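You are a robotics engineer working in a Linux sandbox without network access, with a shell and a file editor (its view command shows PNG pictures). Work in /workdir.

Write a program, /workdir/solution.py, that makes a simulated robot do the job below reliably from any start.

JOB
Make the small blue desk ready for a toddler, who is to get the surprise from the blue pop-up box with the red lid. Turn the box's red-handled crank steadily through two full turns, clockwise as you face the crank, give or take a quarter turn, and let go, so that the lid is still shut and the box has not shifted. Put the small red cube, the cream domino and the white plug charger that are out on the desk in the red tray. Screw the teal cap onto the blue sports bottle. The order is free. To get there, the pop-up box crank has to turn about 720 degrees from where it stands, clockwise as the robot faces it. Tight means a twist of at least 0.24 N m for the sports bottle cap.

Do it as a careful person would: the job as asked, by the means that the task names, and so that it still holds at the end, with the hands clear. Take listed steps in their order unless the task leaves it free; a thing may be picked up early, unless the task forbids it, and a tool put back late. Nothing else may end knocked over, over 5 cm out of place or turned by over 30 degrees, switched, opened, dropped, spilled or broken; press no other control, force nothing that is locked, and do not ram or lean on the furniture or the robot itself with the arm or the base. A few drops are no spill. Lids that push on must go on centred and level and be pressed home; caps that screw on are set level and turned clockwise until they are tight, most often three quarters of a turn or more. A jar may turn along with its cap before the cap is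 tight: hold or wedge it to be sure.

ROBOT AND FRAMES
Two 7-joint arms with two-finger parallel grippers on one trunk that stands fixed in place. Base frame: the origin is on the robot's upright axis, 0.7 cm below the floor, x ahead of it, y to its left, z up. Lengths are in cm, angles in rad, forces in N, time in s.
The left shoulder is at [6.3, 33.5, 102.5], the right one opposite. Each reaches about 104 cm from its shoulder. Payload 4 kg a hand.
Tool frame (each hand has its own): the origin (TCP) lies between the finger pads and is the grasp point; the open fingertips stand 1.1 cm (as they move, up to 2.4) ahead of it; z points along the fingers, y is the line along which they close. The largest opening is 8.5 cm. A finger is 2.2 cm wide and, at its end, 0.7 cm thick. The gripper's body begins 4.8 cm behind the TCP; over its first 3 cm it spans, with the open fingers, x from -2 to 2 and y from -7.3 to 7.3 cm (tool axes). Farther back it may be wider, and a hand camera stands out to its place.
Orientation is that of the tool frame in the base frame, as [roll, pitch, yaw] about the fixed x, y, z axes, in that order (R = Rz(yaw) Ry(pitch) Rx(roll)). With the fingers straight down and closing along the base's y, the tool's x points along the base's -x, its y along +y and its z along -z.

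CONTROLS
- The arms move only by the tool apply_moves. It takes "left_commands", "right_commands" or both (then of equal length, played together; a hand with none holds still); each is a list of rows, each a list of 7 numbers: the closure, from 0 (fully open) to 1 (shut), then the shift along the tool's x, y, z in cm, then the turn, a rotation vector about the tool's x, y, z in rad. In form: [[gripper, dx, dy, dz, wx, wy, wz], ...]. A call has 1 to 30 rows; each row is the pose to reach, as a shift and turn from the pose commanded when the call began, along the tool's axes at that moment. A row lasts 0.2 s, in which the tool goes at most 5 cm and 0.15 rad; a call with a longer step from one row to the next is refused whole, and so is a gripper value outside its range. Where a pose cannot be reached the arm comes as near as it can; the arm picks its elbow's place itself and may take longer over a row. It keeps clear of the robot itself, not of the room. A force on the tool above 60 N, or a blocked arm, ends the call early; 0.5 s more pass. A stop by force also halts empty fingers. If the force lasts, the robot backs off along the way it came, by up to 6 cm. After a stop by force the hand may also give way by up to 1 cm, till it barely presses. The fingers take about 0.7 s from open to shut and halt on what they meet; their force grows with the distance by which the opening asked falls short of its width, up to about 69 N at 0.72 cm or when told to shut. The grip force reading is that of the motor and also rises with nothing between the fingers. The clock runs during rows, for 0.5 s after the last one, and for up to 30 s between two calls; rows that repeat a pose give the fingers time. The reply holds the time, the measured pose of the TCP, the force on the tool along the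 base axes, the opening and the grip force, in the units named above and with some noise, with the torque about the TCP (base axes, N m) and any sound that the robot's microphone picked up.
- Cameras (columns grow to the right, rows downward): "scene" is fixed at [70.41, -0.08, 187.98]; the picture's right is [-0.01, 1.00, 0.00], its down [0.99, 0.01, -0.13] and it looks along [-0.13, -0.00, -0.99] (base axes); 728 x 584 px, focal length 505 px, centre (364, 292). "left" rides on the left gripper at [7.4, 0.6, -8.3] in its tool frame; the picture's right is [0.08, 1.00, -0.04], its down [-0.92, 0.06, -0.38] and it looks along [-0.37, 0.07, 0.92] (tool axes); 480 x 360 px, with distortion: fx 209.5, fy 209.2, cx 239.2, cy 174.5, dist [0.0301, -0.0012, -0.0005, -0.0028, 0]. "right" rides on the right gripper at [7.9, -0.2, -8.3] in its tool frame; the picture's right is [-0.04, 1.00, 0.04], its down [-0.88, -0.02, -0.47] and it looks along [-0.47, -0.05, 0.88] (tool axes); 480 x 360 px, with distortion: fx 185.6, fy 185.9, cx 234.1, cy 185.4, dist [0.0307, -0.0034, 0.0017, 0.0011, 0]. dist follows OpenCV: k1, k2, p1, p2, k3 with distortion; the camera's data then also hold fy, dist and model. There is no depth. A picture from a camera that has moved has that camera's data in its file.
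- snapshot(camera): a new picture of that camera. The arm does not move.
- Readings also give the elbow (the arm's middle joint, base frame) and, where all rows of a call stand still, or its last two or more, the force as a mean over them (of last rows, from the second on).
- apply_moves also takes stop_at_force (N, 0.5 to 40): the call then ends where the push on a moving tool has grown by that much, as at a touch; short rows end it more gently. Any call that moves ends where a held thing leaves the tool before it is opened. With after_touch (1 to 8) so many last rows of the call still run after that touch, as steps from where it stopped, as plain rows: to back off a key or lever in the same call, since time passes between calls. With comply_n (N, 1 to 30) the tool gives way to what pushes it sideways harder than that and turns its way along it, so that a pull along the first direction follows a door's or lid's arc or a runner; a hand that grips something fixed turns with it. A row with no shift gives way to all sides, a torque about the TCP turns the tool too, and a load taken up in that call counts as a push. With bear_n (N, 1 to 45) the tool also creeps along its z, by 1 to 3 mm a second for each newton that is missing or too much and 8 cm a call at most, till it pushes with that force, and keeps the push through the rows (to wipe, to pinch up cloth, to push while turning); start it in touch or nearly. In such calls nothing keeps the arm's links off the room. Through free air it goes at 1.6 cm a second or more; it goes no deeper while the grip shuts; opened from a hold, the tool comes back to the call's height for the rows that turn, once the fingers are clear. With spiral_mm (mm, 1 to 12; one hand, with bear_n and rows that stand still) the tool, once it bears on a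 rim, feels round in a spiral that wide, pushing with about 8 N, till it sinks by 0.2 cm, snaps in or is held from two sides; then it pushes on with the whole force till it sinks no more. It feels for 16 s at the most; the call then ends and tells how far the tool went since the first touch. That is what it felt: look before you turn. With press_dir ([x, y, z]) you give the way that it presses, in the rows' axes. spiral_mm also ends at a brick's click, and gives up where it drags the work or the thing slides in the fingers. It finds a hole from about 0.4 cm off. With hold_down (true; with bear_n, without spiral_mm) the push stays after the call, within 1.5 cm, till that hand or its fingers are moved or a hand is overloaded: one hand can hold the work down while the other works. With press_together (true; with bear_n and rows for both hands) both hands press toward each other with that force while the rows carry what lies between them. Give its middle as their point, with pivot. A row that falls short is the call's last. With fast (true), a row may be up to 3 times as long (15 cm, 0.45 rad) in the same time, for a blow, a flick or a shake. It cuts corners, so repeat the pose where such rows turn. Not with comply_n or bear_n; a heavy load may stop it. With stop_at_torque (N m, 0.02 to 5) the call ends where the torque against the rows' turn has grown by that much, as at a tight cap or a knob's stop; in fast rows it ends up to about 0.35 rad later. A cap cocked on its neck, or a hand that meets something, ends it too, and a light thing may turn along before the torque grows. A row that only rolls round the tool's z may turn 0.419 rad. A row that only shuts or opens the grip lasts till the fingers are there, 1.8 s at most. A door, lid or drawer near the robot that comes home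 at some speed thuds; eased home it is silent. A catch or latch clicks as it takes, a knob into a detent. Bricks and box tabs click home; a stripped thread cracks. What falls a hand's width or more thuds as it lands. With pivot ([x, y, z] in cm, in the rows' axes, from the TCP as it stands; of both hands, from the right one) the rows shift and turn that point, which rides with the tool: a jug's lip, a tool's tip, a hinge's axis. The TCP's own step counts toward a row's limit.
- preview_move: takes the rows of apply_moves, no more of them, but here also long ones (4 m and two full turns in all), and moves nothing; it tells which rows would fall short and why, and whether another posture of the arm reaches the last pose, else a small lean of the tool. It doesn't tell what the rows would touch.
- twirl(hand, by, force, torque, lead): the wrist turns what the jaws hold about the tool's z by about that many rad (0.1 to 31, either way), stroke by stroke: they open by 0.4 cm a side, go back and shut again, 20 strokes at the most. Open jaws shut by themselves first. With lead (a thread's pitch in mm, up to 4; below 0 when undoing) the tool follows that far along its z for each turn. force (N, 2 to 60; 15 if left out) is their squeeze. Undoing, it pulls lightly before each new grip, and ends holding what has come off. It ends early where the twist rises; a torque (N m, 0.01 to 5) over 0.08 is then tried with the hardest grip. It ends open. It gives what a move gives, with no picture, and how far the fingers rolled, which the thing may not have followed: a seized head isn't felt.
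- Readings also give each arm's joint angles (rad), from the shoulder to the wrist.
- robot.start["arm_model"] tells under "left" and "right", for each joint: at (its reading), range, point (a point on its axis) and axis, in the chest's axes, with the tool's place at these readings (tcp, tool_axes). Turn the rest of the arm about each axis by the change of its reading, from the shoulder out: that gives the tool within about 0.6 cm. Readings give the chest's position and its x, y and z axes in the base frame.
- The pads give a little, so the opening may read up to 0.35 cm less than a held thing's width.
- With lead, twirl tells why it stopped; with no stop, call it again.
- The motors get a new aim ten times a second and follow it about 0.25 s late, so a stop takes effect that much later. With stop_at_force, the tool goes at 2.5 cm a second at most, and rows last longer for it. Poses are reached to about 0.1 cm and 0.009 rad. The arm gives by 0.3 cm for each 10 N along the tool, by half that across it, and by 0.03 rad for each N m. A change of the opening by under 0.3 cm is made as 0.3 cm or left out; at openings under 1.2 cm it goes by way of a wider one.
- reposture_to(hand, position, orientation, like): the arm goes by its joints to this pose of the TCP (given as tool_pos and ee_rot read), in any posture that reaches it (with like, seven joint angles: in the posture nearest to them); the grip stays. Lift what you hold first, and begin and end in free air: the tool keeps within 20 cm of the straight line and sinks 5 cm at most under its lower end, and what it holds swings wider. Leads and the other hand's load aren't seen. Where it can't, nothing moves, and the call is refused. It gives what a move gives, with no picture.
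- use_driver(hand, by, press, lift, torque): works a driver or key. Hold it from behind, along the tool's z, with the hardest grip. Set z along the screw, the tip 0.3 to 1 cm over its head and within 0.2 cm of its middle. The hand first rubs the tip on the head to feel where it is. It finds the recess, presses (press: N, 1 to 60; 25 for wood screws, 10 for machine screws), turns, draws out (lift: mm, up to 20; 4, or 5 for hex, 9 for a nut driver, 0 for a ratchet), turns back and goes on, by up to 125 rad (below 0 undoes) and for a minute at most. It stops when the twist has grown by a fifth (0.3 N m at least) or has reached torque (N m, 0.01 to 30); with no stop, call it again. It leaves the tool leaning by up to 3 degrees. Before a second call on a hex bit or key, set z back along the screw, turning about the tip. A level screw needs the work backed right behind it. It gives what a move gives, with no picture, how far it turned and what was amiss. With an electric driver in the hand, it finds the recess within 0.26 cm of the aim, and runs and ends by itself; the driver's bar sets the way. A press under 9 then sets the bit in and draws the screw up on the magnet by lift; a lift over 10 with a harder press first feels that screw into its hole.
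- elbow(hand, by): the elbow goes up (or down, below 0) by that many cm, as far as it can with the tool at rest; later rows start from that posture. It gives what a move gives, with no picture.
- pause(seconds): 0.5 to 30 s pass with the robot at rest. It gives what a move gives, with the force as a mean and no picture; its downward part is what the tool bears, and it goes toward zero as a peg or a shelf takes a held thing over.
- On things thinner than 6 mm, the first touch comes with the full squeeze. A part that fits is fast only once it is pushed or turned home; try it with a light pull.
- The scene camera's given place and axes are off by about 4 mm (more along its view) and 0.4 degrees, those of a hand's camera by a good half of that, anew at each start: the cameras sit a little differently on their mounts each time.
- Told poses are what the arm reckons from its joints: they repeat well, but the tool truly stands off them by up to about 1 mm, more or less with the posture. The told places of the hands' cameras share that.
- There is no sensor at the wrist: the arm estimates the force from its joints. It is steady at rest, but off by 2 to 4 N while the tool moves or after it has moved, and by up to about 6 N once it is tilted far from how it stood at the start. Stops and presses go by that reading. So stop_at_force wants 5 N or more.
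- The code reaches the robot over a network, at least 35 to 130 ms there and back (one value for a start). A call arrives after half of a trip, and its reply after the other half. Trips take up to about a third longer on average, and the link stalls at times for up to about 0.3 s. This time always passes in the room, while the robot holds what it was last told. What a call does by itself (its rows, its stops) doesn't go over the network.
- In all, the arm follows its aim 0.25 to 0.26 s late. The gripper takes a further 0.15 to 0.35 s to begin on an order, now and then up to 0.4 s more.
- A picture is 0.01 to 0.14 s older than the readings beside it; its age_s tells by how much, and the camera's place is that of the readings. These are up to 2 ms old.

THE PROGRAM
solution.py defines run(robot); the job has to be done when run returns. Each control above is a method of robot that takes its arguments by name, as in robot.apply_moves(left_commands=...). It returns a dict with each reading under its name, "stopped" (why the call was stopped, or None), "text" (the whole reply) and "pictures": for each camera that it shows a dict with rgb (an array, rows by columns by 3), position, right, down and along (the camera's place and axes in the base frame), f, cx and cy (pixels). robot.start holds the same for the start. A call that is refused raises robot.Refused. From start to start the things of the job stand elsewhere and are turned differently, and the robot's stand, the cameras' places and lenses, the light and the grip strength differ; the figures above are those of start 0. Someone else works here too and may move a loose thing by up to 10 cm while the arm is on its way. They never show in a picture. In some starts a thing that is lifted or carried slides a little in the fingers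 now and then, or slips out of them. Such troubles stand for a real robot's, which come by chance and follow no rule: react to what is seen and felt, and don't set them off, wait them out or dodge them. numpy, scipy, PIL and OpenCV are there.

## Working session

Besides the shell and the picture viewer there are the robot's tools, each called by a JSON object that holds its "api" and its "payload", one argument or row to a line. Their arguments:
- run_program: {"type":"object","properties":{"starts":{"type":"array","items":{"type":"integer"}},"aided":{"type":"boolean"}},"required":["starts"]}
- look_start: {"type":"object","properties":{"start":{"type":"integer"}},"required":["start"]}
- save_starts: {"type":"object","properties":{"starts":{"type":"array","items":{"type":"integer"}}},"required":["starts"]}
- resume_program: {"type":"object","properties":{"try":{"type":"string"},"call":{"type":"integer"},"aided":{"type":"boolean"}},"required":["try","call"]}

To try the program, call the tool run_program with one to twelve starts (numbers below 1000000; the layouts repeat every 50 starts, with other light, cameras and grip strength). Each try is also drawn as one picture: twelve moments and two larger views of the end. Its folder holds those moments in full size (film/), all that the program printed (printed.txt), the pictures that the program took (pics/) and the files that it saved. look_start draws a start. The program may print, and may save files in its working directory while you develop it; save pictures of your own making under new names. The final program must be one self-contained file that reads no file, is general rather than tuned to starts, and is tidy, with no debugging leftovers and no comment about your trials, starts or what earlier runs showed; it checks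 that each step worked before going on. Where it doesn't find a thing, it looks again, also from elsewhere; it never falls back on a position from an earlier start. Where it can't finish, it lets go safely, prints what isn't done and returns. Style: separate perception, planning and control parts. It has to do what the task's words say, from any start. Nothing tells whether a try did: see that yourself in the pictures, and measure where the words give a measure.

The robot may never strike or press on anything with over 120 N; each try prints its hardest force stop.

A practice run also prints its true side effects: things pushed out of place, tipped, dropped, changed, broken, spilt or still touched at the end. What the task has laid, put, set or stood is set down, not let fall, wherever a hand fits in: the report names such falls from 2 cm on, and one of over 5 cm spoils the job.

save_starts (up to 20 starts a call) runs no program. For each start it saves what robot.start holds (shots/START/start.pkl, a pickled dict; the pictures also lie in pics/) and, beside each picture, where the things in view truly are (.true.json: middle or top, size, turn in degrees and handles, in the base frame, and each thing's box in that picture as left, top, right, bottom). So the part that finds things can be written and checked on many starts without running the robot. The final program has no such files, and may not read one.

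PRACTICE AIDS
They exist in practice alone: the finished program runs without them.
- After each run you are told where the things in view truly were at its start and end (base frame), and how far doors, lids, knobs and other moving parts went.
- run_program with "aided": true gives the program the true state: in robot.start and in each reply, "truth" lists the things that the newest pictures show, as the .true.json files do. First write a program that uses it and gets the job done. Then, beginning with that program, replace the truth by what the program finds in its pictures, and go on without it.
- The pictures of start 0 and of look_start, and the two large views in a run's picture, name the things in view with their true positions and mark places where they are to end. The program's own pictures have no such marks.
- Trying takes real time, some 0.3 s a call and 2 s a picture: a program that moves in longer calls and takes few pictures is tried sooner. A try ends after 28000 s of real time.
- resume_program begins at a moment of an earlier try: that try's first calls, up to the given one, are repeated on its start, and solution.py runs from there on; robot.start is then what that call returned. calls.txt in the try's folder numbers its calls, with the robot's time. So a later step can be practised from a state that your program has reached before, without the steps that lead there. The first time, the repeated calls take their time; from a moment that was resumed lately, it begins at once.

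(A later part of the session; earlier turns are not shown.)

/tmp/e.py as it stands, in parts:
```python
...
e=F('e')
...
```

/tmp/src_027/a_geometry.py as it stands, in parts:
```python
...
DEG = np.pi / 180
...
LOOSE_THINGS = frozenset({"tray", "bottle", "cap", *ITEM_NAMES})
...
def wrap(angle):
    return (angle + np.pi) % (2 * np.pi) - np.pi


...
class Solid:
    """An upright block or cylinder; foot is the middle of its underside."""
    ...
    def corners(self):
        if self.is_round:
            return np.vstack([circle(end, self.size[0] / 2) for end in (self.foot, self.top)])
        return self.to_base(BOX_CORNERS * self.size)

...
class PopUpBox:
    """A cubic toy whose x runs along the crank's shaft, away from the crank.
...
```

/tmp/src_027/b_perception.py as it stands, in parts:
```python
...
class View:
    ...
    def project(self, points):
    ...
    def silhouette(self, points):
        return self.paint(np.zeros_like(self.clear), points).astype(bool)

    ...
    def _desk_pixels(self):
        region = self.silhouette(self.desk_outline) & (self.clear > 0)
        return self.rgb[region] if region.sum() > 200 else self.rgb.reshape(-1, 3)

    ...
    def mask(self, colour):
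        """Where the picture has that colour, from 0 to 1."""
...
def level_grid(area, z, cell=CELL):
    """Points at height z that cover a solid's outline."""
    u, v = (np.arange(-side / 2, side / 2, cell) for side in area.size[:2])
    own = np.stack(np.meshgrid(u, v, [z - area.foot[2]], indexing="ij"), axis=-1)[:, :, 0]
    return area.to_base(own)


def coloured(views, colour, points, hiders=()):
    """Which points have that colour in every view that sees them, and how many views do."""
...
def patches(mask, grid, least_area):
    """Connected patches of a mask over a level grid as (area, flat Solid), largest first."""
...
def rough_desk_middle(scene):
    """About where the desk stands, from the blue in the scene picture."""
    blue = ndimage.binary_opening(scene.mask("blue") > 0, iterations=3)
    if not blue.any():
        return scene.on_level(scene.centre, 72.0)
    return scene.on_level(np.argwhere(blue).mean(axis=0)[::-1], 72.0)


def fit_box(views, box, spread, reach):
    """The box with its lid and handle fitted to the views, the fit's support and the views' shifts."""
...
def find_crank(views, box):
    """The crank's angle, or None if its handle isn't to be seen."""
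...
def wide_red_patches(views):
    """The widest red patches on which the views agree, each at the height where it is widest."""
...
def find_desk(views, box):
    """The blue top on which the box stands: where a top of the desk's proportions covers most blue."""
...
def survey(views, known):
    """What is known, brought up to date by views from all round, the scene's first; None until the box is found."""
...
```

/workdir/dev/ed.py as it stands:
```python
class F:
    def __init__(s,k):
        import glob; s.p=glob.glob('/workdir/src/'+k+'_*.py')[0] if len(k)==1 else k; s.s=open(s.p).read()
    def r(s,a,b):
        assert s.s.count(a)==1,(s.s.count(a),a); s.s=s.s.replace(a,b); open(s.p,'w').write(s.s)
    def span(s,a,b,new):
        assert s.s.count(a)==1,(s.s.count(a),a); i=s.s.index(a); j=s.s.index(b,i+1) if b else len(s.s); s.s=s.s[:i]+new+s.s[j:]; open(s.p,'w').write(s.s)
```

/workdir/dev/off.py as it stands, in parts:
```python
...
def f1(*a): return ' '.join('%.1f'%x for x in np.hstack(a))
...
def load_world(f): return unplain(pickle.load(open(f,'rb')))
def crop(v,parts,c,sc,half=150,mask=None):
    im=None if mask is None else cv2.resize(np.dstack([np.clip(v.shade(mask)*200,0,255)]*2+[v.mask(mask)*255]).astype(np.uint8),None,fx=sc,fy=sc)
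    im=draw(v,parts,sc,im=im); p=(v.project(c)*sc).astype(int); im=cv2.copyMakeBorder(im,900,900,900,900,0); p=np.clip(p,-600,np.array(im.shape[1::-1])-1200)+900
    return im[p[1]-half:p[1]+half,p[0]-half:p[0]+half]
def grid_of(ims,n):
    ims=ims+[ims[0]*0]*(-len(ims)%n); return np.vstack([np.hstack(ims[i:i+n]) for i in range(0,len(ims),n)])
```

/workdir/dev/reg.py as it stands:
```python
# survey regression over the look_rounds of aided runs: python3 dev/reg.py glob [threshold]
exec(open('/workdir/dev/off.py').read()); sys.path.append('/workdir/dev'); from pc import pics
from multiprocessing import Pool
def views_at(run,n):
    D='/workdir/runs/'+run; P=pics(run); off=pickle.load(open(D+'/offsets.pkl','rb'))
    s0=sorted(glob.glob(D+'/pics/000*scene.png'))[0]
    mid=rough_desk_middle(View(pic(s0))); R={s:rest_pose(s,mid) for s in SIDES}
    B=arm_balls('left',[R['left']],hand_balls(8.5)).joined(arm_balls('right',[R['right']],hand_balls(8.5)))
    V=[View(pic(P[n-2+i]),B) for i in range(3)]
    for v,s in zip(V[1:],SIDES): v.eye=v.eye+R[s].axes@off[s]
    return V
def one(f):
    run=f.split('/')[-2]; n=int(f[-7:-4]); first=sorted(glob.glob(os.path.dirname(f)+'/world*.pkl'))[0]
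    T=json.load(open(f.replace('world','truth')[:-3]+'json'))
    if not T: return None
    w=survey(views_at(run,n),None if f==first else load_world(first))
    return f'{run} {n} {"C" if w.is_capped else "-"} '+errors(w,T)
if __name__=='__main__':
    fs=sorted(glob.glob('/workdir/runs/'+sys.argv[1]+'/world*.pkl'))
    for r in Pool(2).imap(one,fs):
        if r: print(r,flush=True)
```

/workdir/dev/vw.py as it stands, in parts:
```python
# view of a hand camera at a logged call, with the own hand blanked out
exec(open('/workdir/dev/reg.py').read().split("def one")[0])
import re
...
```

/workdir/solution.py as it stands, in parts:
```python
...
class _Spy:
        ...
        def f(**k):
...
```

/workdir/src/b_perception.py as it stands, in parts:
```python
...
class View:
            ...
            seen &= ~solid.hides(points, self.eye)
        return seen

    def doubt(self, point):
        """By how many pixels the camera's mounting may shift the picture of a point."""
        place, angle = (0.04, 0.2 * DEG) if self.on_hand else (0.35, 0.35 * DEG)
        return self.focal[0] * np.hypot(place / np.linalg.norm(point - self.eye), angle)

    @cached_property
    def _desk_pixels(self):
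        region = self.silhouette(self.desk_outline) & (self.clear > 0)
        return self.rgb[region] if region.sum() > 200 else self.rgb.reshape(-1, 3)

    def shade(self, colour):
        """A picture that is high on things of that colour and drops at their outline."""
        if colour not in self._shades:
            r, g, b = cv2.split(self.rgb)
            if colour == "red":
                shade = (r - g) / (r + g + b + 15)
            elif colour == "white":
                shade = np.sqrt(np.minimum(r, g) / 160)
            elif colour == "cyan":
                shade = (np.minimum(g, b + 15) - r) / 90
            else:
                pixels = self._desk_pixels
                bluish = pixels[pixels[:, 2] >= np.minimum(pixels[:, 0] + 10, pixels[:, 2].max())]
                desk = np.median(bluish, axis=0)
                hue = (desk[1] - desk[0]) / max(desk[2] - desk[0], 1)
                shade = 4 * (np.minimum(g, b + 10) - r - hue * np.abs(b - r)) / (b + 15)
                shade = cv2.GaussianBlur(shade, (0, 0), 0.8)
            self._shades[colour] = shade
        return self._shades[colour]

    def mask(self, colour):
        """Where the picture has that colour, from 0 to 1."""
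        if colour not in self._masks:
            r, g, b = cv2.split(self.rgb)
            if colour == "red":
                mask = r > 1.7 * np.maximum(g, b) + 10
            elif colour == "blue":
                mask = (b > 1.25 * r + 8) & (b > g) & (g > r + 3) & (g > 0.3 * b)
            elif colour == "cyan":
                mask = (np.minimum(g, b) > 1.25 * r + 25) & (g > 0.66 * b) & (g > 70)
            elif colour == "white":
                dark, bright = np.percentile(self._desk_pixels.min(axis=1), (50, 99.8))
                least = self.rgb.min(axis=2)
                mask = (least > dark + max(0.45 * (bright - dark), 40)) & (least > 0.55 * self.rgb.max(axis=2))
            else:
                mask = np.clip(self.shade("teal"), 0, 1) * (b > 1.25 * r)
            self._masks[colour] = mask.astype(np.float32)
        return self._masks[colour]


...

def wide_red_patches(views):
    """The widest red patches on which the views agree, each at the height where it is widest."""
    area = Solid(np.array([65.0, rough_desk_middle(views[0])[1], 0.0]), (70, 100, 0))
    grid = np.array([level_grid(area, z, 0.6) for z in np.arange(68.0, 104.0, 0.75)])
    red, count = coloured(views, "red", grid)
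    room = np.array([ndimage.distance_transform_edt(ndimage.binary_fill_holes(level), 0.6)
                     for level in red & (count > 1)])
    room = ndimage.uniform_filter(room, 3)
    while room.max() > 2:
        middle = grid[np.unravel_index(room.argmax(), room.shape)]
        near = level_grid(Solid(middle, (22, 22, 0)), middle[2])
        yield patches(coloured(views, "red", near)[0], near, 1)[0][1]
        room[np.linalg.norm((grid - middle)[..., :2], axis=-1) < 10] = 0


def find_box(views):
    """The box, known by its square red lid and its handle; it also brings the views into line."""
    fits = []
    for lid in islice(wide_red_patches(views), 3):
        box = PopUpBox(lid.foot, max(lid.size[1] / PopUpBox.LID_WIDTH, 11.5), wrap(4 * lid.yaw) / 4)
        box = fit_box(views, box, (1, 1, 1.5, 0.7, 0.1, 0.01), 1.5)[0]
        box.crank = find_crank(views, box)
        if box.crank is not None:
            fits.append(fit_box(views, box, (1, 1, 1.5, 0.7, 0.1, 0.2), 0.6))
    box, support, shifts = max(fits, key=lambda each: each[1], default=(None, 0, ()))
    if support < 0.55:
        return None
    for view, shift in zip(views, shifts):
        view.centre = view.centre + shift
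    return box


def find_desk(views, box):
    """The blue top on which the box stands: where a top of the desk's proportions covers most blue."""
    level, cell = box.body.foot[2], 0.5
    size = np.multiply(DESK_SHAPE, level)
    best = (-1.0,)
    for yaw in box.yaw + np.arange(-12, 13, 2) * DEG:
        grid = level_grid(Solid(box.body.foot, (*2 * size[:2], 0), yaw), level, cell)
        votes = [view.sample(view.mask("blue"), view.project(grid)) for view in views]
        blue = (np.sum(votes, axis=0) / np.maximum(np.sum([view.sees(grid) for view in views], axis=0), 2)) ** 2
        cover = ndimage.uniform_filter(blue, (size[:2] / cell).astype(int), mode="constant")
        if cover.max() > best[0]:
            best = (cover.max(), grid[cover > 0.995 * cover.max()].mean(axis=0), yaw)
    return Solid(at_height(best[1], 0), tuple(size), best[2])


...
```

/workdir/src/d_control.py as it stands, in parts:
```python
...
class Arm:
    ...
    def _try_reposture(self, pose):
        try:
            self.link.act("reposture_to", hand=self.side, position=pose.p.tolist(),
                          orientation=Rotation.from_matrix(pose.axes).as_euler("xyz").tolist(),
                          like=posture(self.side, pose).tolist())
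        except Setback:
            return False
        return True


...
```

View /workdir/v/m1.png

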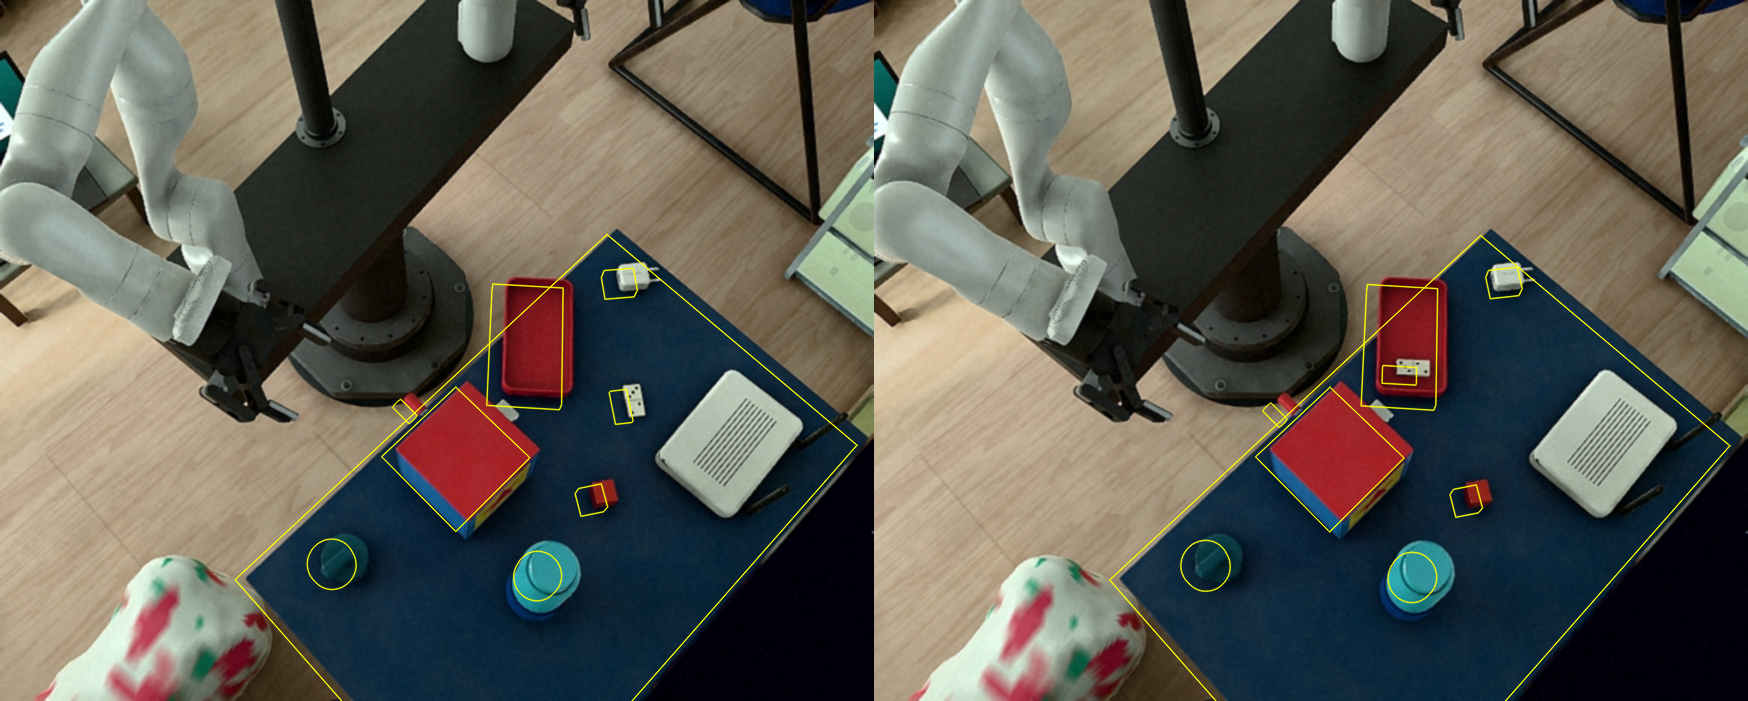

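```bash
cd /workdir && python3 - <<'E'
exec(open('/workdir/dev/ed.py').read()); e=F('b')
e.span('def find_box(views):','def find_desk(','''def lid_shift(view, box, reach=28):
    """By about how many pixels the red lid in a view lies off the box's."""
    lid = view.silhouette(box.lid.corners()).astype(np.float32)
    red = cv2.GaussianBlur((view.mask("red") - 0.5) * view.clear, (0, 0), 2)
    return np.subtract(cv2.minMaxLoc(cv2.matchTemplate(np.pad(red, reach), lid, cv2.TM_CCORR))[3], reach)


def find_box(views):
    """The box, known by its square red lid and its handle; it also brings the views into line."""
    fits, scene, told = [], views[0], [view.centre for view in views]
    for lid in list(islice(wide_red_patches(views), 3)):
        box = PopUpBox(lid.foot, max(lid.size[1] / PopUpBox.LID_WIDTH, 11.5), wrap(4 * lid.yaw) / 4)
        scene.centre = told[0]
        for _ in range(2):
            box = fit_box(views, box, (1, 1, 1.5, 0.7, 0.1, 0.01), 1.5)[0]
            scene.centre = scene.centre + lid_shift(scene, box)
        box.crank = find_crank(views, box)
        if box.crank is not None:
            box, support, shifts = fit_box(views, box, (1, 1, 1.5, 0.7, 0.1, 0.2), 0.6)
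            if support > 0.55:
                fits.append((support, box, [view.centre for view in views] + shifts))
    _, box, centres = max(fits, key=lambda each: each[0], default=(0, None, told))
    for view, centre in zip(views, centres):
        view.centre = centre
    return box


''')
e.r('''    def shade(self, colour):''','''    @cached_property
    def _desk_colour(self):
        pixels = self._desk_pixels
        blueness = pixels[:, 2] - 1.2 * pixels[:, 0]
        return np.median(pixels[blueness >= min(5, blueness.max())], axis=0)

    def shade(self, colour):''')
e.r('''                pixels = self._desk_pixels
                bluish = pixels[pixels[:, 2] >= np.minimum(pixels[:, 0] + 10, pixels[:, 2].max())]
                desk = np.median(bluish, axis=0)
''','''                desk = self._desk_colour
''')
e.r('''                dark, bright = np.percentile(self._desk_pixels.min(axis=1), (50, 99.8))
''','''                dark, bright = self._desk_colour.min(), np.percentile(self._desk_pixels.min(axis=1), 99.8)
''')
E
cat > dev/stress.py <<'E'
# survey under perturbed cameras and light: python3 dev/stress.py seed0 count strength [first|last]
exec(open('/workdir/dev/reg.py').read().split("def one")[0])
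RUNS={r.split('start')[1]:r for r in sorted(os.listdir('runs')) if r[:3]>='023' and r[:3] not in('024','026') and os.path.exists(f'runs/{r}/offsets.pkl')}
RUNS=sorted(RUNS.values()); S=float(sys.argv[3]); LAST=len(sys.argv)>4 and sys.argv[4]=='last'
_pic=pic
def views(run,n,rng,S):
    global pic
    def pic(f):
        c=_pic(f); k=S*(.3 if 'dist' in c else 1)
        R=Rotation.from_rotvec(rng.normal(0,.35*DEG*k,3)).as_matrix()
        for a in ('right','down','along'): c[a]=R@c[a]
        if 'dist' not in c: c['position']=c['position']+rng.normal(0,.35*k,3)+c['along']*rng.normal(0,.5*k)
        im=c['rgb']/255.; im=(im**np.exp(rng.normal(0,.06*S)))*np.exp(rng.normal(0,.1*S)+rng.normal(0,.03*S,3))
        im=cv2.GaussianBlur(im,(0,0),.01+abs(rng.normal(0,.5*S)))+rng.normal(0,abs(rng.normal(0,.01*S)),im.shape)
        c['rgb']=np.clip(im*255,0,255).astype(np.uint8); return c
    return views_at(run,n)
def diff(w,r):
    if w is None: return ['NO BOX']
    o=['MISSING '+m for m in w.missing]
    def chk(n,d,t):
        if np.abs(d).max()>t: o.append(n+' '+f1(d))
    chk('box',w.box.lid_top-r.box.lid_top,.8); chk('edge',w.box.edge-r.box.edge,.35); chk('yaw',(w.box.yaw-r.box.yaw)/DEG,2); chk('crank',wrap(w.box.crank-r.box.crank)/DEG,10)
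    if w.tray: chk('tray',np.r_[(w.tray.outer.foot-r.tray.outer.foot)[:2],np.subtract(w.tray.outer.size,r.tray.outer.size)],1.1)
    if w.bottle: chk('bottle',w.bottle.mouth-r.bottle.mouth,1.3)
    if w.cap and r.cap:
        chk('cap',w.cap.foot-r.cap.foot,1.3)
        if not r.is_capped: chk('capyaw',wrap(w.cap.yaw-r.cap.yaw)/DEG,25)
    for n,k in (('cube',4),('domino',2),('charger',1)):
        if n in w.items and n in r.items:
            a,b=w.items[n].body,r.items[n].body; chk(n,np.r_[(a.foot-b.foot)[:2],a.size[2]-b.size[2]],1.1)
            if not LAST: chk(n+'yaw',wrap(k*(a.yaw-b.yaw))/k/DEG,12)
    if len(w.clutter)!=2: o.append('NO ROUTER')
    return o
def setup(k):
    run=RUNS[k%len(RUNS)]; F=sorted(glob.glob(f'runs/{run}/world*.pkl')); f=F[-1 if LAST else 0]; r=load_world(f)
    known=replace(load_world(f),missing=LOOSE_THINGS) if LAST else None
    return run,r,known,views(run,int(f[-7:-4]),np.random.default_rng(k),S)
def one(k):
    run,r,known,V=setup(k); return k,run,diff(survey(V,known),r)
if __name__=='__main__':
    bad=0
    for k,run,d in Pool(2).imap(one,range(int(sys.argv[1]),int(sys.argv[1])+int(sys.argv[2]))):
        if d: bad+=1; print(k,run,' | '.join(d),flush=True)
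    print('bad',bad,'runs',len(RUNS))
E
time python3 dev/stress.py 0 23 0; time python3 dev/stress.py 0 92 1
```

```text
1 023_start101 cubeyaw 14.0
20 028_start118 charger -1.2 -1.4 0.0
bad 2 runs 23
8 025_start119 cubeyaw -17.8
20 028_start118 charger -1.3 -1.4 -0.0
25 023_start104 crank -10.4
43 028_start118 charger -1.2 -1.3 0.0
47 023_start101 cubeyaw 16.1
61 028_start111 cubeyaw -17.3
64 028_start115 edge 0.4
66 028_start118 charger -1.2 -1.5 0.0
70 023_start101 cubeyaw 15.8
71 023_start104 crank -10.2
89 028_start118 charger -1.3 -1.4 0.0
bad 11 runs 23
real	0m54.641s
user	1m41.729s
sys	0m2.714s

real	3m46.214s
user	7m11.465s
sys	0m10.590s
```

```bash
cd /workdir && python3 dev/stress.py 100 92 2 | grep -v "118 charger -1" ; python3 dev/stress.py 200 92 1.5 last
```

```text
105 027_start113 tray -1.2 -0.3 -0.2 -0.9 -0.1
107 028_start111 cubeyaw -20.3
119 023_start107 edge 0.4
121 025_start109 tray 0.8 0.1 -1.2 -0.0 -0.1
122 025_start116 cubeyaw 15.0
123 025_start119 NO BOX
126 027_start106 cubeyaw -12.7
132 028_start114 cubeyaw 21.9 | chargeryaw 177.4
145 025_start116 cubeyaw 23.7
146 025_start119 NO BOX
149 027_start106 NO BOX
156 028_start115 MISSING charger | edge 0.5
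157 028_start117 cubeyaw -19.8
161 023_start100 MISSING bottle
164 023_start105 NO BOX
175 028_start110 cubeyaw 13.7
176 028_start111 cubeyaw -28.3
177 028_start112 NO BOX
179 028_start115 chargeryaw 179.6
185 023_start101 cubeyaw 12.0
189 025_start0 cubeyaw -25.5
191 025_start116 NO BOX
bad 26 runs 23
202 028_start115 cube 0.0 1.8 0.1
209 023_start104 crank -10.2 | cube 0.1 1.6 -0.0
211 023_start107 MISSING domino
225 028_start115 cube 0.2 1.2 -0.0
226 028_start117 tray -1.2 -0.3 -0.2 -0.1 0.0
232 023_start104 cube 0.4 1.5 0.0
247 028_start114 MISSING bottle | MISSING cap
248 028_start115 cube -0.7 1.3 -0.0
255 023_start104 crank -10.8
258 025_start0 cube 1.2 -0.1 0.0
271 028_start115 cube -0.4 1.5 0.0
278 023_start104 cube -0.2 1.2 -0.0
bad 12 runs 23
```

```bash
cd /workdir && cat > /tmp/a7.py <<'E'
import sys; sys.argv=['',0,0,'2']
exec(open('/workdir/dev/stress.py').read().split("if __name__")[0])
_fb=fit_box
def fit_box(V,b,s,r):
    o=_fb(V,b,s,r); print('     fit',f1(b.lid_top,b.edge,b.yaw/DEG),'->',f1(o[0].lid_top,o[0].edge,o[0].yaw/DEG),'sup %.2f'%o[1],f1(o[2].ravel()),'centre',f1(V[0].centre-(363.5,291.5))); return o
for k in (123,146,149,164,177,191):
    run,r,known,V=setup(k); print(k,run,f1(r.box.lid_top,r.box.edge,r.box.yaw/DEG),'shifts',[lid_shift(v,r.box,60) for v in V]); find_box(V)
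E
python3 /tmp/a7.py
```

```text
123 025_start119 62.9 15.9 78.6 11.9 5.1 shifts [array([ -1, -15]), array([-60,  38]), array([-2,  1])]
     fit 61.3 37.0 68.8 11.5 -8.9 -> 61.7 36.4 70.1 12.5 -9.8 sup 0.32 9.4 7.3 0.2 -0.6 0.2 0.1 centre 0.0 0.0
     fit 61.7 36.4 70.1 12.5 -9.8 -> 59.6 35.6 72.4 14.8 -9.7 sup 0.41 -12.0 -1.4 0.7 0.8 -0.3 -0.4 centre 2.0 -14.0
146 025_start119 62.9 15.9 78.6 11.9 5.1 shifts [array([-13,   2]), array([-60,  37]), array([-2, -1])]
     fit 62.8 38.0 68.0 11.5 -10.3 -> 64.1 37.3 68.6 9.1 -9.8 sup 0.53 22.0 5.6 -0.3 -0.9 0.8 0.0 centre 0.0 0.0
     fit 64.1 37.3 68.6 9.1 -9.8 -> 64.6 37.3 68.4 9.1 -9.7 sup 0.48 4.8 0.5 -0.1 -0.2 0.2 0.1 centre 2.0 4.0
     fit 64.6 37.3 68.4 9.1 -9.7 -> 64.7 37.3 68.3 9.1 -9.7 sup 0.50 3.5 0.4 -0.1 -0.2 0.1 0.1 centre 5.0 4.0
149 027_start106 63.9 12.8 79.6 11.9 5.0 shifts [array([17, 20]), array([-2, -1]), array([-3, -1])]
     fit 64.0 15.1 79.2 11.5 4.2 -> 64.8 15.2 77.1 12.0 4.6 sup 0.67 14.1 1.9 -0.8 -0.6 0.6 0.3 centre 0.0 0.0
     fit 64.8 15.2 77.1 12.0 4.6 -> 65.1 15.1 76.8 12.1 4.7 sup 0.68 1.5 -1.7 -0.6 -0.3 0.1 0.2 centre 14.0 3.0
     fit 63.2 40.2 68.0 11.5 -45.0 -> 63.2 40.2 66.7 12.0 -44.7 sup 0.41 -1.8 -3.3 -0.3 0.2 0.1 0.1 centre 0.0 0.0
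     fit 63.2 40.2 66.7 12.0 -44.7 -> 62.4 40.4 66.6 10.9 -43.9 sup 0.41 7.0 5.4 0.6 0.1 -0.0 -0.2 centre 11.0 2.0
     fit 62.4 40.4 66.6 10.9 -43.9 -> 61.9 40.4 66.7 10.3 -44.2 sup 0.37 1.4 1.7 0.2 -0.0 -0.1 -0.0 centre 9.0 8.0
164 023_start105 56.2 12.3 82.1 12.5 6.4 shifts [array([-10,   6]), array([-60,  58]), array([-33,  -2])]
     fit 55.9 34.7 68.0 11.5 26.6 -> 57.0 35.3 69.7 12.1 27.2 sup 0.33 3.0 2.1 -0.2 -0.5 -0.1 0.4 centre 0.0 0.0
     fit 57.0 35.3 69.7 12.1 27.2 -> 58.2 37.1 69.7 9.5 26.4 sup 0.56 -4.7 11.2 0.1 0.7 -0.1 -0.5 centre -6.0 -7.0
     fit 58.2 37.1 69.7 9.5 26.4 -> 58.1 37.1 69.7 9.5 26.8 sup 0.54 -0.2 1.3 0.2 0.5 0.2 -0.5 centre -14.0 -15.0
177 028_start112 58.4 4.7 79.4 11.9 -0.4 shifts [array([ -9, -30]), array([1, 1]), array([-26,  -9])]
     fit 58.6 6.7 78.5 11.5 0.0 -> 58.4 7.9 79.3 11.7 -0.0 sup 0.33 0.1 1.9 -0.3 -0.1 0.2 -0.1 centre 0.0 0.0
     fit 58.4 7.9 79.3 11.7 -0.0 -> 58.0 8.3 80.2 11.6 -0.1 sup 0.63 3.0 3.2 -0.1 0.1 0.0 -0.1 centre -3.0 -9.0
     fit 62.2 29.0 68.0 11.5 -11.3 -> 61.4 28.6 66.7 12.6 -12.4 sup 0.30 8.2 -12.6 0.4 -0.1 -0.2 0.9 centre 0.0 0.0
     fit 61.4 28.6 66.7 12.6 -12.4 -> 62.0 30.0 66.9 16.0 -11.8 sup 0.36 0.5 -4.4 -0.2 0.3 0.3 0.0 centre -6.0 -25.0
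191 025_start116 59.4 -9.4 79.8 12.0 2.7 shifts [array([12,  3]), array([0, 1]), array([-53, -19])]
     fit 61.6 11.9 68.0 11.5 45.0 -> 60.6 13.5 68.8 9.4 43.5 sup 0.43 3.6 8.8 -0.3 -0.1 -0.0 -0.3 centre 0.0 0.0
     fit 60.6 13.5 68.8 9.4 43.5 -> 59.3 15.3 68.3 9.4 43.5 sup 0.53 1.3 -0.1 0.2 0.7 0.3 -0.7 centre 10.0 -1.0
```

```bash
cd /workdir && cat > /tmp/a8.py <<'E'
import sys; sys.argv=['',0,0,'2']
exec(open('/workdir/dev/stress.py').read().split("if __name__")[0])
ims=[]
for k in (123,149,164,177,191):
    run,r,known,V=setup(k)
    for v in V: ims+=[crop(v,[r.box.lid.corners()],r.box.lid_top,1.5,110),crop(v,[r.box.lid.corners()],r.box.lid_top,1.5,110,mask='red')]
    print(k,[f1(v.rgb[tuple(v.project(r.box.lid_top).astype(int)[::-1])]) for v in V])
cv2.imwrite('v/m1.png',grid_of(ims,6))
S=0
for k in range(23):
    run,r,known,V=setup(k); print(run,['%.2f'%v.mask('red')[v.silhouette(r.box.lid.corners())].mean() for v in V],[f1(v.rgb[tuple(v.project(r.box.lid_top).astype(int)[::-1])]) for v in V])
E
python3 /tmp/a8.py
```

```text
123 ['237.3 55.1 74.2', '255.0 183.4 204.3', '255.0 80.5 96.2']
149 ['128.6 40.8 35.3', '127.5 53.9 58.2', '205.4 95.2 62.3']
164 ['141.0 44.7 39.3', '218.8 121.5 97.0', '160.1 80.1 62.8']
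177 ['254.9 70.9 90.3', '210.5 91.4 83.8', '244.0 97.1 128.5']
191 ['156.7 46.7 43.0', '239.9 79.0 77.9', '206.3 122.9 114.2']
023_start100 ['0.88', '0.86', '0.86'] ['172.3 35.2 39.6', '168.8 63.2 63.7', '178.3 51.8 67.5']
023_start101 ['0.94', '0.86', '0.86'] ['145.0 26.8 17.5', '151.3 51.8 45.5', '160.9 43.2 42.6']
023_start104 ['0.84', '0.87', '0.84'] ['185.3 41.4 26.5', '191.9 41.3 46.9', '178.6 70.7 81.0']
023_start105 ['0.91', '0.82', '0.84'] ['181.4 56.0 50.7', '174.9 84.8 73.2', '173.5 72.4 62.2']
023_start107 ['0.94', '0.81', '0.83'] ['201.4 52.5 36.8', '167.6 46.6 45.3', '162.4 66.4 57.6']
025_start0 ['0.90', '0.83', '0.86'] ['188.1 26.1 31.8', '164.3 52.6 66.3', '170.4 60.2 56.0']
025_start109 ['0.91', '0.90', '0.84'] ['238.0 43.2 43.6', '204.6 62.9 62.8', '197.3 90.0 93.9']
025_start116 ['0.91', '0.85', '0.83'] ['205.9 57.9 51.1', '188.6 52.0 50.3', '219.2 105.1 101.6']
025_start119 ['0.91', '0.76', '0.82'] ['240.4 51.1 67.9', '254.2 114.5 127.1', '237.1 79.0 86.8']
027_start102 ['0.95', '0.91', '0.88'] ['186.3 26.6 33.1', '187.6 35.1 44.5', '213.9 77.6 93.3']
027_start103 ['0.90', '0.85', '0.86'] ['144.3 32.9 35.1', '172.1 54.5 59.1', '149.8 36.1 41.2']
027_start106 ['0.89', '0.83', '0.86'] ['178.0 43.4 36.5', '180.3 81.6 82.2', '161.2 64.0 47.3']
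027_start108 ['0.94', '0.92', '0.92'] ['174.9 38.5 16.7', '165.5 48.4 32.8', '153.9 63.2 65.9']
027_start113 ['0.93', '0.85', '0.89'] ['176.0 33.8 26.8', '198.2 56.8 42.9', '217.3 74.9 67.0']
028_start110 ['0.92', '0.81', '0.81'] ['163.2 28.2 28.2', '129.4 44.6 43.9', '154.8 50.2 65.2']
028_start111 ['0.89', '0.85', '0.83'] ['206.5 44.8 58.4', '203.5 34.3 43.8', '211.7 96.1 109.8']
028_start112 ['0.88', '0.85', '0.83'] ['191.5 51.0 62.1', '200.7 89.7 84.6', '250.7 88.4 111.4']
028_start114 ['0.90', '0.89', '0.86'] ['165.4 29.1 29.9', '136.8 20.7 10.7', '150.1 63.1 50.1']
028_start115 ['0.82', '0.90', '0.90'] ['181.3 28.2 21.8', '178.7 25.9 24.6', '226.5 73.7 81.5']
028_start117 ['0.87', '0.82', '0.81'] ['212.8 62.9 53.5', '195.6 52.2 51.6', '217.1 75.9 86.3']
028_start118 ['0.80', '0.90', '0.91'] ['162.5 34.3 40.3', '124.7 25.9 22.2', '181.5 54.7 48.1']
028_start150 ['0.91', '0.83', '0.86'] ['200.9 40.4 20.2', '203.5 90.0 71.4', '212.2 78.9 80.5']
028_start166 ['0.93', '0.87', '0.84'] ['220.3 44.5 17.9', '184.5 45.3 20.1', '248.4 111.7 86.8']
```

View /workdir/v/m1.png

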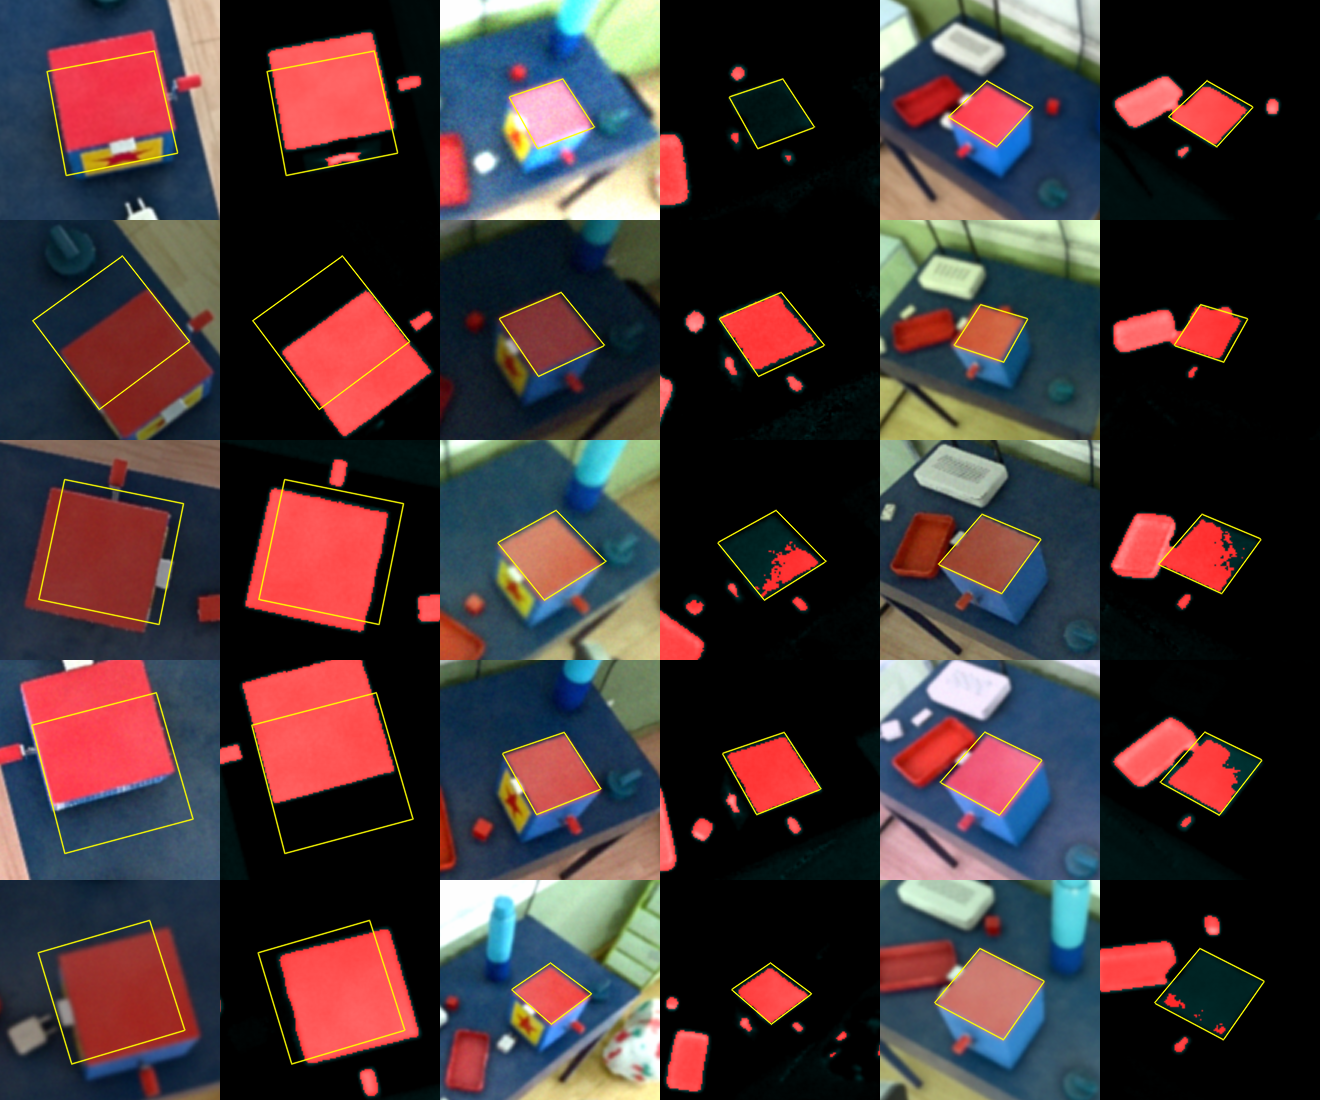

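```bash
cd /workdir && python3 - <<'E'
exec(open('/workdir/dev/ed.py').read()); e=F('b')
e.span('def wide_red_patches(views):','def lid_shift(','''def is_lid_red(views, points):
    """Which points are red in two views and at least reddish in the third, where a sheen may pale them."""
    votes = np.sum([coloured([view], "red", points)[0] for view in views], axis=0)
    return (votes > 1) & coloured(views, "reddish", points)[0]


def wide_red_patches(views):
    """The widest red patches on which the views agree, each at the height where it is widest."""
    area = Solid(np.array([65.0, rough_desk_middle(views[0])[1], 0.0]), (70, 100, 0))
    grid = np.array([level_grid(area, z, 0.6) for z in np.arange(68.0, 104.0, 0.75)])
    room = np.array([ndimage.distance_transform_edt(ndimage.binary_fill_holes(level), 0.6)
                     for level in is_lid_red(views, grid)])
    room = ndimage.uniform_filter(room, 3)
    while room.max() > 2:
        middle = grid[np.unravel_index(room.argmax(), room.shape)]
        near = level_grid(Solid(middle, (22, 22, 0)), middle[2])
        yield from (patch for _, patch in patches(is_lid_red(views, near), near, 1)[:1])
        room[np.linalg.norm((grid - middle)[..., :2], axis=-1) < 10] = 0


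''')
e.r('''            elif colour == "blue":''','''            elif colour == "reddish":
                mask = r > 1.15 * np.maximum(g, b) + 5
            elif colour == "blue":''')
E
python3 /tmp/a7.py | cut -c1-150; python3 dev/stress.py 300 92 1.5 | grep -v "118 charger -1"
```

```text
123 025_start119 62.9 15.9 78.6 11.9 5.1 shifts [array([ -1, -15]), array([-60,  38]), array([-2,  1])]
     fit 61.4 36.7 68.0 11.5 -8.9 -> 62.3 36.2 68.0 12.9 -9.9 sup 0.33 12.7 7.0 -0.0 -0.8 0.4 0.4 centre 0.0 0.0
     fit 62.3 36.2 68.0 12.9 -9.9 -> 61.1 35.0 67.8 15.5 -9.7 sup 0.41 -6.6 -2.4 -0.0 -0.1 -0.3 0.5 centre 6.0 -15.0
     fit 62.0 15.3 80.0 11.5 5.7 -> 62.5 15.6 78.8 11.9 4.8 sup 0.83 -2.5 -12.6 -1.0 -0.2 -0.3 0.4 centre 0.0 0.0
     fit 62.5 15.6 78.8 11.9 4.8 -> 62.6 15.7 78.7 12.0 4.9 sup 0.83 0.7 -1.8 -0.6 -0.4 -0.2 0.4 centre -3.0 -12.0
     fit 62.6 15.7 78.7 12.0 4.9 -> 62.6 15.7 78.7 12.0 4.9 sup 0.82 0.8 -0.7 -0.5 -0.4 -0.2 0.4 centre -3.0 -13.0
146 025_start119 62.9 15.9 78.6 11.9 5.1 shifts [array([-13,   2]), array([-60,  37]), array([-2, -1])]
     fit 64.0 16.1 77.8 11.5 3.6 -> 63.0 15.7 78.9 12.0 4.7 sup 0.85 -11.8 4.1 0.1 -0.3 -0.5 0.4 centre 0.0 0.0
     fit 63.0 15.7 78.9 12.0 4.7 -> 62.8 15.7 79.1 12.0 4.7 sup 0.85 -1.1 0.8 -0.4 -0.4 -0.1 0.4 centre -12.0 4.0
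     fit 62.8 15.7 79.1 12.0 4.7 -> 62.7 15.7 79.1 12.0 4.7 sup 0.83 -0.2 -0.0 -0.5 -0.4 -0.1 0.4 centre -13.0 5.0
     fit 62.8 38.0 68.0 11.5 -9.9 -> 64.1 37.3 68.6 9.1 -9.9 sup 0.54 22.1 5.6 -0.3 -0.9 0.8 0.0 centre 0.0 0.0
     fit 64.1 37.3 68.6 9.1 -9.9 -> 64.6 37.3 68.4 9.1 -9.8 sup 0.48 4.8 0.5 -0.1 -0.2 0.2 0.1 centre 2.0 4.0
     fit 64.6 37.3 68.4 9.1 -9.8 -> 64.7 37.3 68.3 9.1 -9.7 sup 0.50 3.6 0.5 -0.1 -0.2 0.1 0.1 centre 5.0 4.0
149 027_start106 63.9 12.8 79.6 11.9 5.0 shifts [array([17, 20]), array([-2, -1]), array([-3, -1])]
     fit 63.6 17.1 79.2 11.5 5.2 -> 63.2 16.9 80.8 11.6 4.4 sup 0.65 1.0 2.5 -0.3 -0.8 -0.2 0.5 centre 0.0 0.0
     fit 63.2 16.9 80.8 11.6 4.4 -> 62.9 17.0 81.2 11.5 4.5 sup 0.63 -0.6 0.4 -0.6 -0.8 -0.2 0.6 centre 0.0 3.0
     fit 63.2 40.3 68.0 11.5 -45.0 -> 63.2 40.2 66.7 12.0 -44.7 sup 0.41 -1.9 -3.3 -0.3 0.2 0.1 0.1 centre 0.0 0.0
     fit 63.2 40.2 66.7 12.0 -44.7 -> 62.2 40.5 66.5 10.6 -43.9 sup 0.44 6.7 6.8 0.8 0.1 -0.1 -0.2 centre 11.0 2.0
     fit 62.2 40.5 66.5 10.6 -43.9 -> 62.1 40.3 66.5 10.3 -44.4 sup 0.36 -1.1 -0.5 0.1 0.2 0.0 -0.2 centre 7.0 9.0
164 023_start105 56.2 12.3 82.1 12.5 6.4 shifts [array([-10,   6]), array([-60,  58]), array([-33,  -2])]
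     fit 56.2 11.9 82.2 11.5 5.7 -> 56.3 12.5 81.6 12.7 5.8 sup 0.93 -11.5 3.5 -0.0 0.3 -0.5 0.1 centre 0.0 0.0
     fit 56.3 12.5 81.6 12.7 5.8 -> 56.3 12.6 81.6 12.7 5.8 sup 0.93 -1.1 -0.4 0.2 0.0 -0.2 0.1 centre -11.0 4.0
     fit 56.3 12.6 81.6 12.7 5.8 -> 56.3 12.6 81.5 12.7 5.8 sup 0.94 -0.2 -0.4 0.2 0.0 -0.2 0.1 centre -12.0 4.0
     fit 55.9 34.5 68.0 11.5 26.6 -> 55.3 35.1 66.9 9.8 26.8 sup 0.36 -6.8 1.8 -0.1 0.3 -0.0 -0.1 centre 0.0 0.0
     fit 55.3 35.1 66.9 9.8 26.8 -> 54.6 35.3 69.0 9.6 26.9 sup 0.37 -4.1 -2.4 -0.1 -0.1 -0.3 -0.0 centre -6.0 7.0
     fit 54.6 35.3 69.0 9.6 26.9 -> 54.7 35.4 69.8 9.5 26.8 sup 0.44 -1.3 -2.6 0.0 0.3 0.2 -0.4 centre -10.0 6.0
177 028_start112 58.4 4.7 79.4 11.9 -0.4 shifts [array([ -9, -30]), array([1, 1]), array([-26,  -9])]
     fit 56.5 8.2 85.2 11.5 0.0 -> 55.9 8.1 85.0 10.9 -0.0 sup 0.76 13.6 -6.2 0.6 0.5 -0.8 0.1 centre 0.0 0.0
     fit 55.9 8.1 85.0 10.9 -0.0 -> 55.7 8.2 85.2 10.9 -0.0 sup 0.76 2.2 0.2 0.2 0.3 -0.6 -0.1 centre 13.0 -6.0
     fit 55.7 8.2 85.2 10.9 -0.0 -> 55.8 8.1 85.0 10.9 0.0 sup 0.75 -0.2 -0.5 0.1 0.2 -0.4 -0.1 centre 15.0 -6.0
     fit 61.6 29.2 68.0 11.5 -11.8 -> 61.4 28.6 66.7 12.6 -12.4 sup 0.30 8.5 -12.5 0.4 -0.1 -0.1 0.8 centre 0.0 0.0
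     fit 61.4 28.6 66.7 12.6 -12.4 -> 62.0 30.0 66.9 16.0 -11.8 sup 0.36 0.5 -4.5 -0.2 0.3 0.3 0.0 centre -6.0 -25.0
191 025_start116 59.4 -9.4 79.8 12.0 2.7 shifts [array([12,  3]), array([0, 1]), array([-53, -19])]
     fit 59.2 -9.7 78.5 11.5 0.0 -> 59.4 -9.5 79.4 12.1 1.3 sup 0.89 11.5 2.3 -0.3 0.4 0.1 -0.6 centre 0.0 0.0
     fit 59.4 -9.5 79.4 12.1 1.3 -> 59.5 -9.4 79.4 12.1 1.3 sup 0.90 1.2 -0.5 0.0 0.3 0.2 -0.4 centre 11.0 3.0
     fit 59.5 -9.4 79.4 12.1 1.3 -> 59.5 -9.4 79.4 12.1 1.0 sup 0.90 0.2 -0.4 0.0 0.3 0.2 -0.3 centre 12.0 3.0
     fit 61.4 11.9 68.0 11.5 43.7 -> 61.3 11.5 69.6 10.8 43.5 sup 0.40 -6.9 9.8 -0.1 -1.0 -0.1 0.6 centre 0.0 0.0
     fit 61.3 11.5 69.6 10.8 43.5 -> 62.0 11.6 69.7 9.3 43.6 sup 0.46 -5.2 16.7 -0.5 -1.1 0.2 0.6 centre 1.0 3.0
300 023_start101 MISSING domino | MISSING charger | MISSING cube | box -0.5 2.9 0.6 | crank 54.1
308 027_start102 cubeyaw 17.8
322 023_start100 chargeryaw 89.6
324 023_start104 crank -10.4
328 025_start109 cubeyaw 21.8
330 025_start119 cubeyaw -15.8
340 028_start115 edge 0.5
348 023_start105 MISSING bottle
353 025_start119 cubeyaw -15.5
360 028_start111 cubeyaw -18.3
362 028_start114 cubeyaw 12.3
369 023_start101 MISSING domino | MISSING cube | box -1.3 1.3 2.6 | edge -0.4 | tray -1.5 0.6 -0.5 -0.3 -0.1 | bottle -1.6 0.2 1.6 | cap -1.2 -0.5 3.0
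374 025_start109 tray 1.2 -0.0 -0.7 0.2 -0.1
385 028_start114 cubeyaw 13.2
391 023_start100 charger 1.0 1.2 0.1
bad 19 runs 23
```

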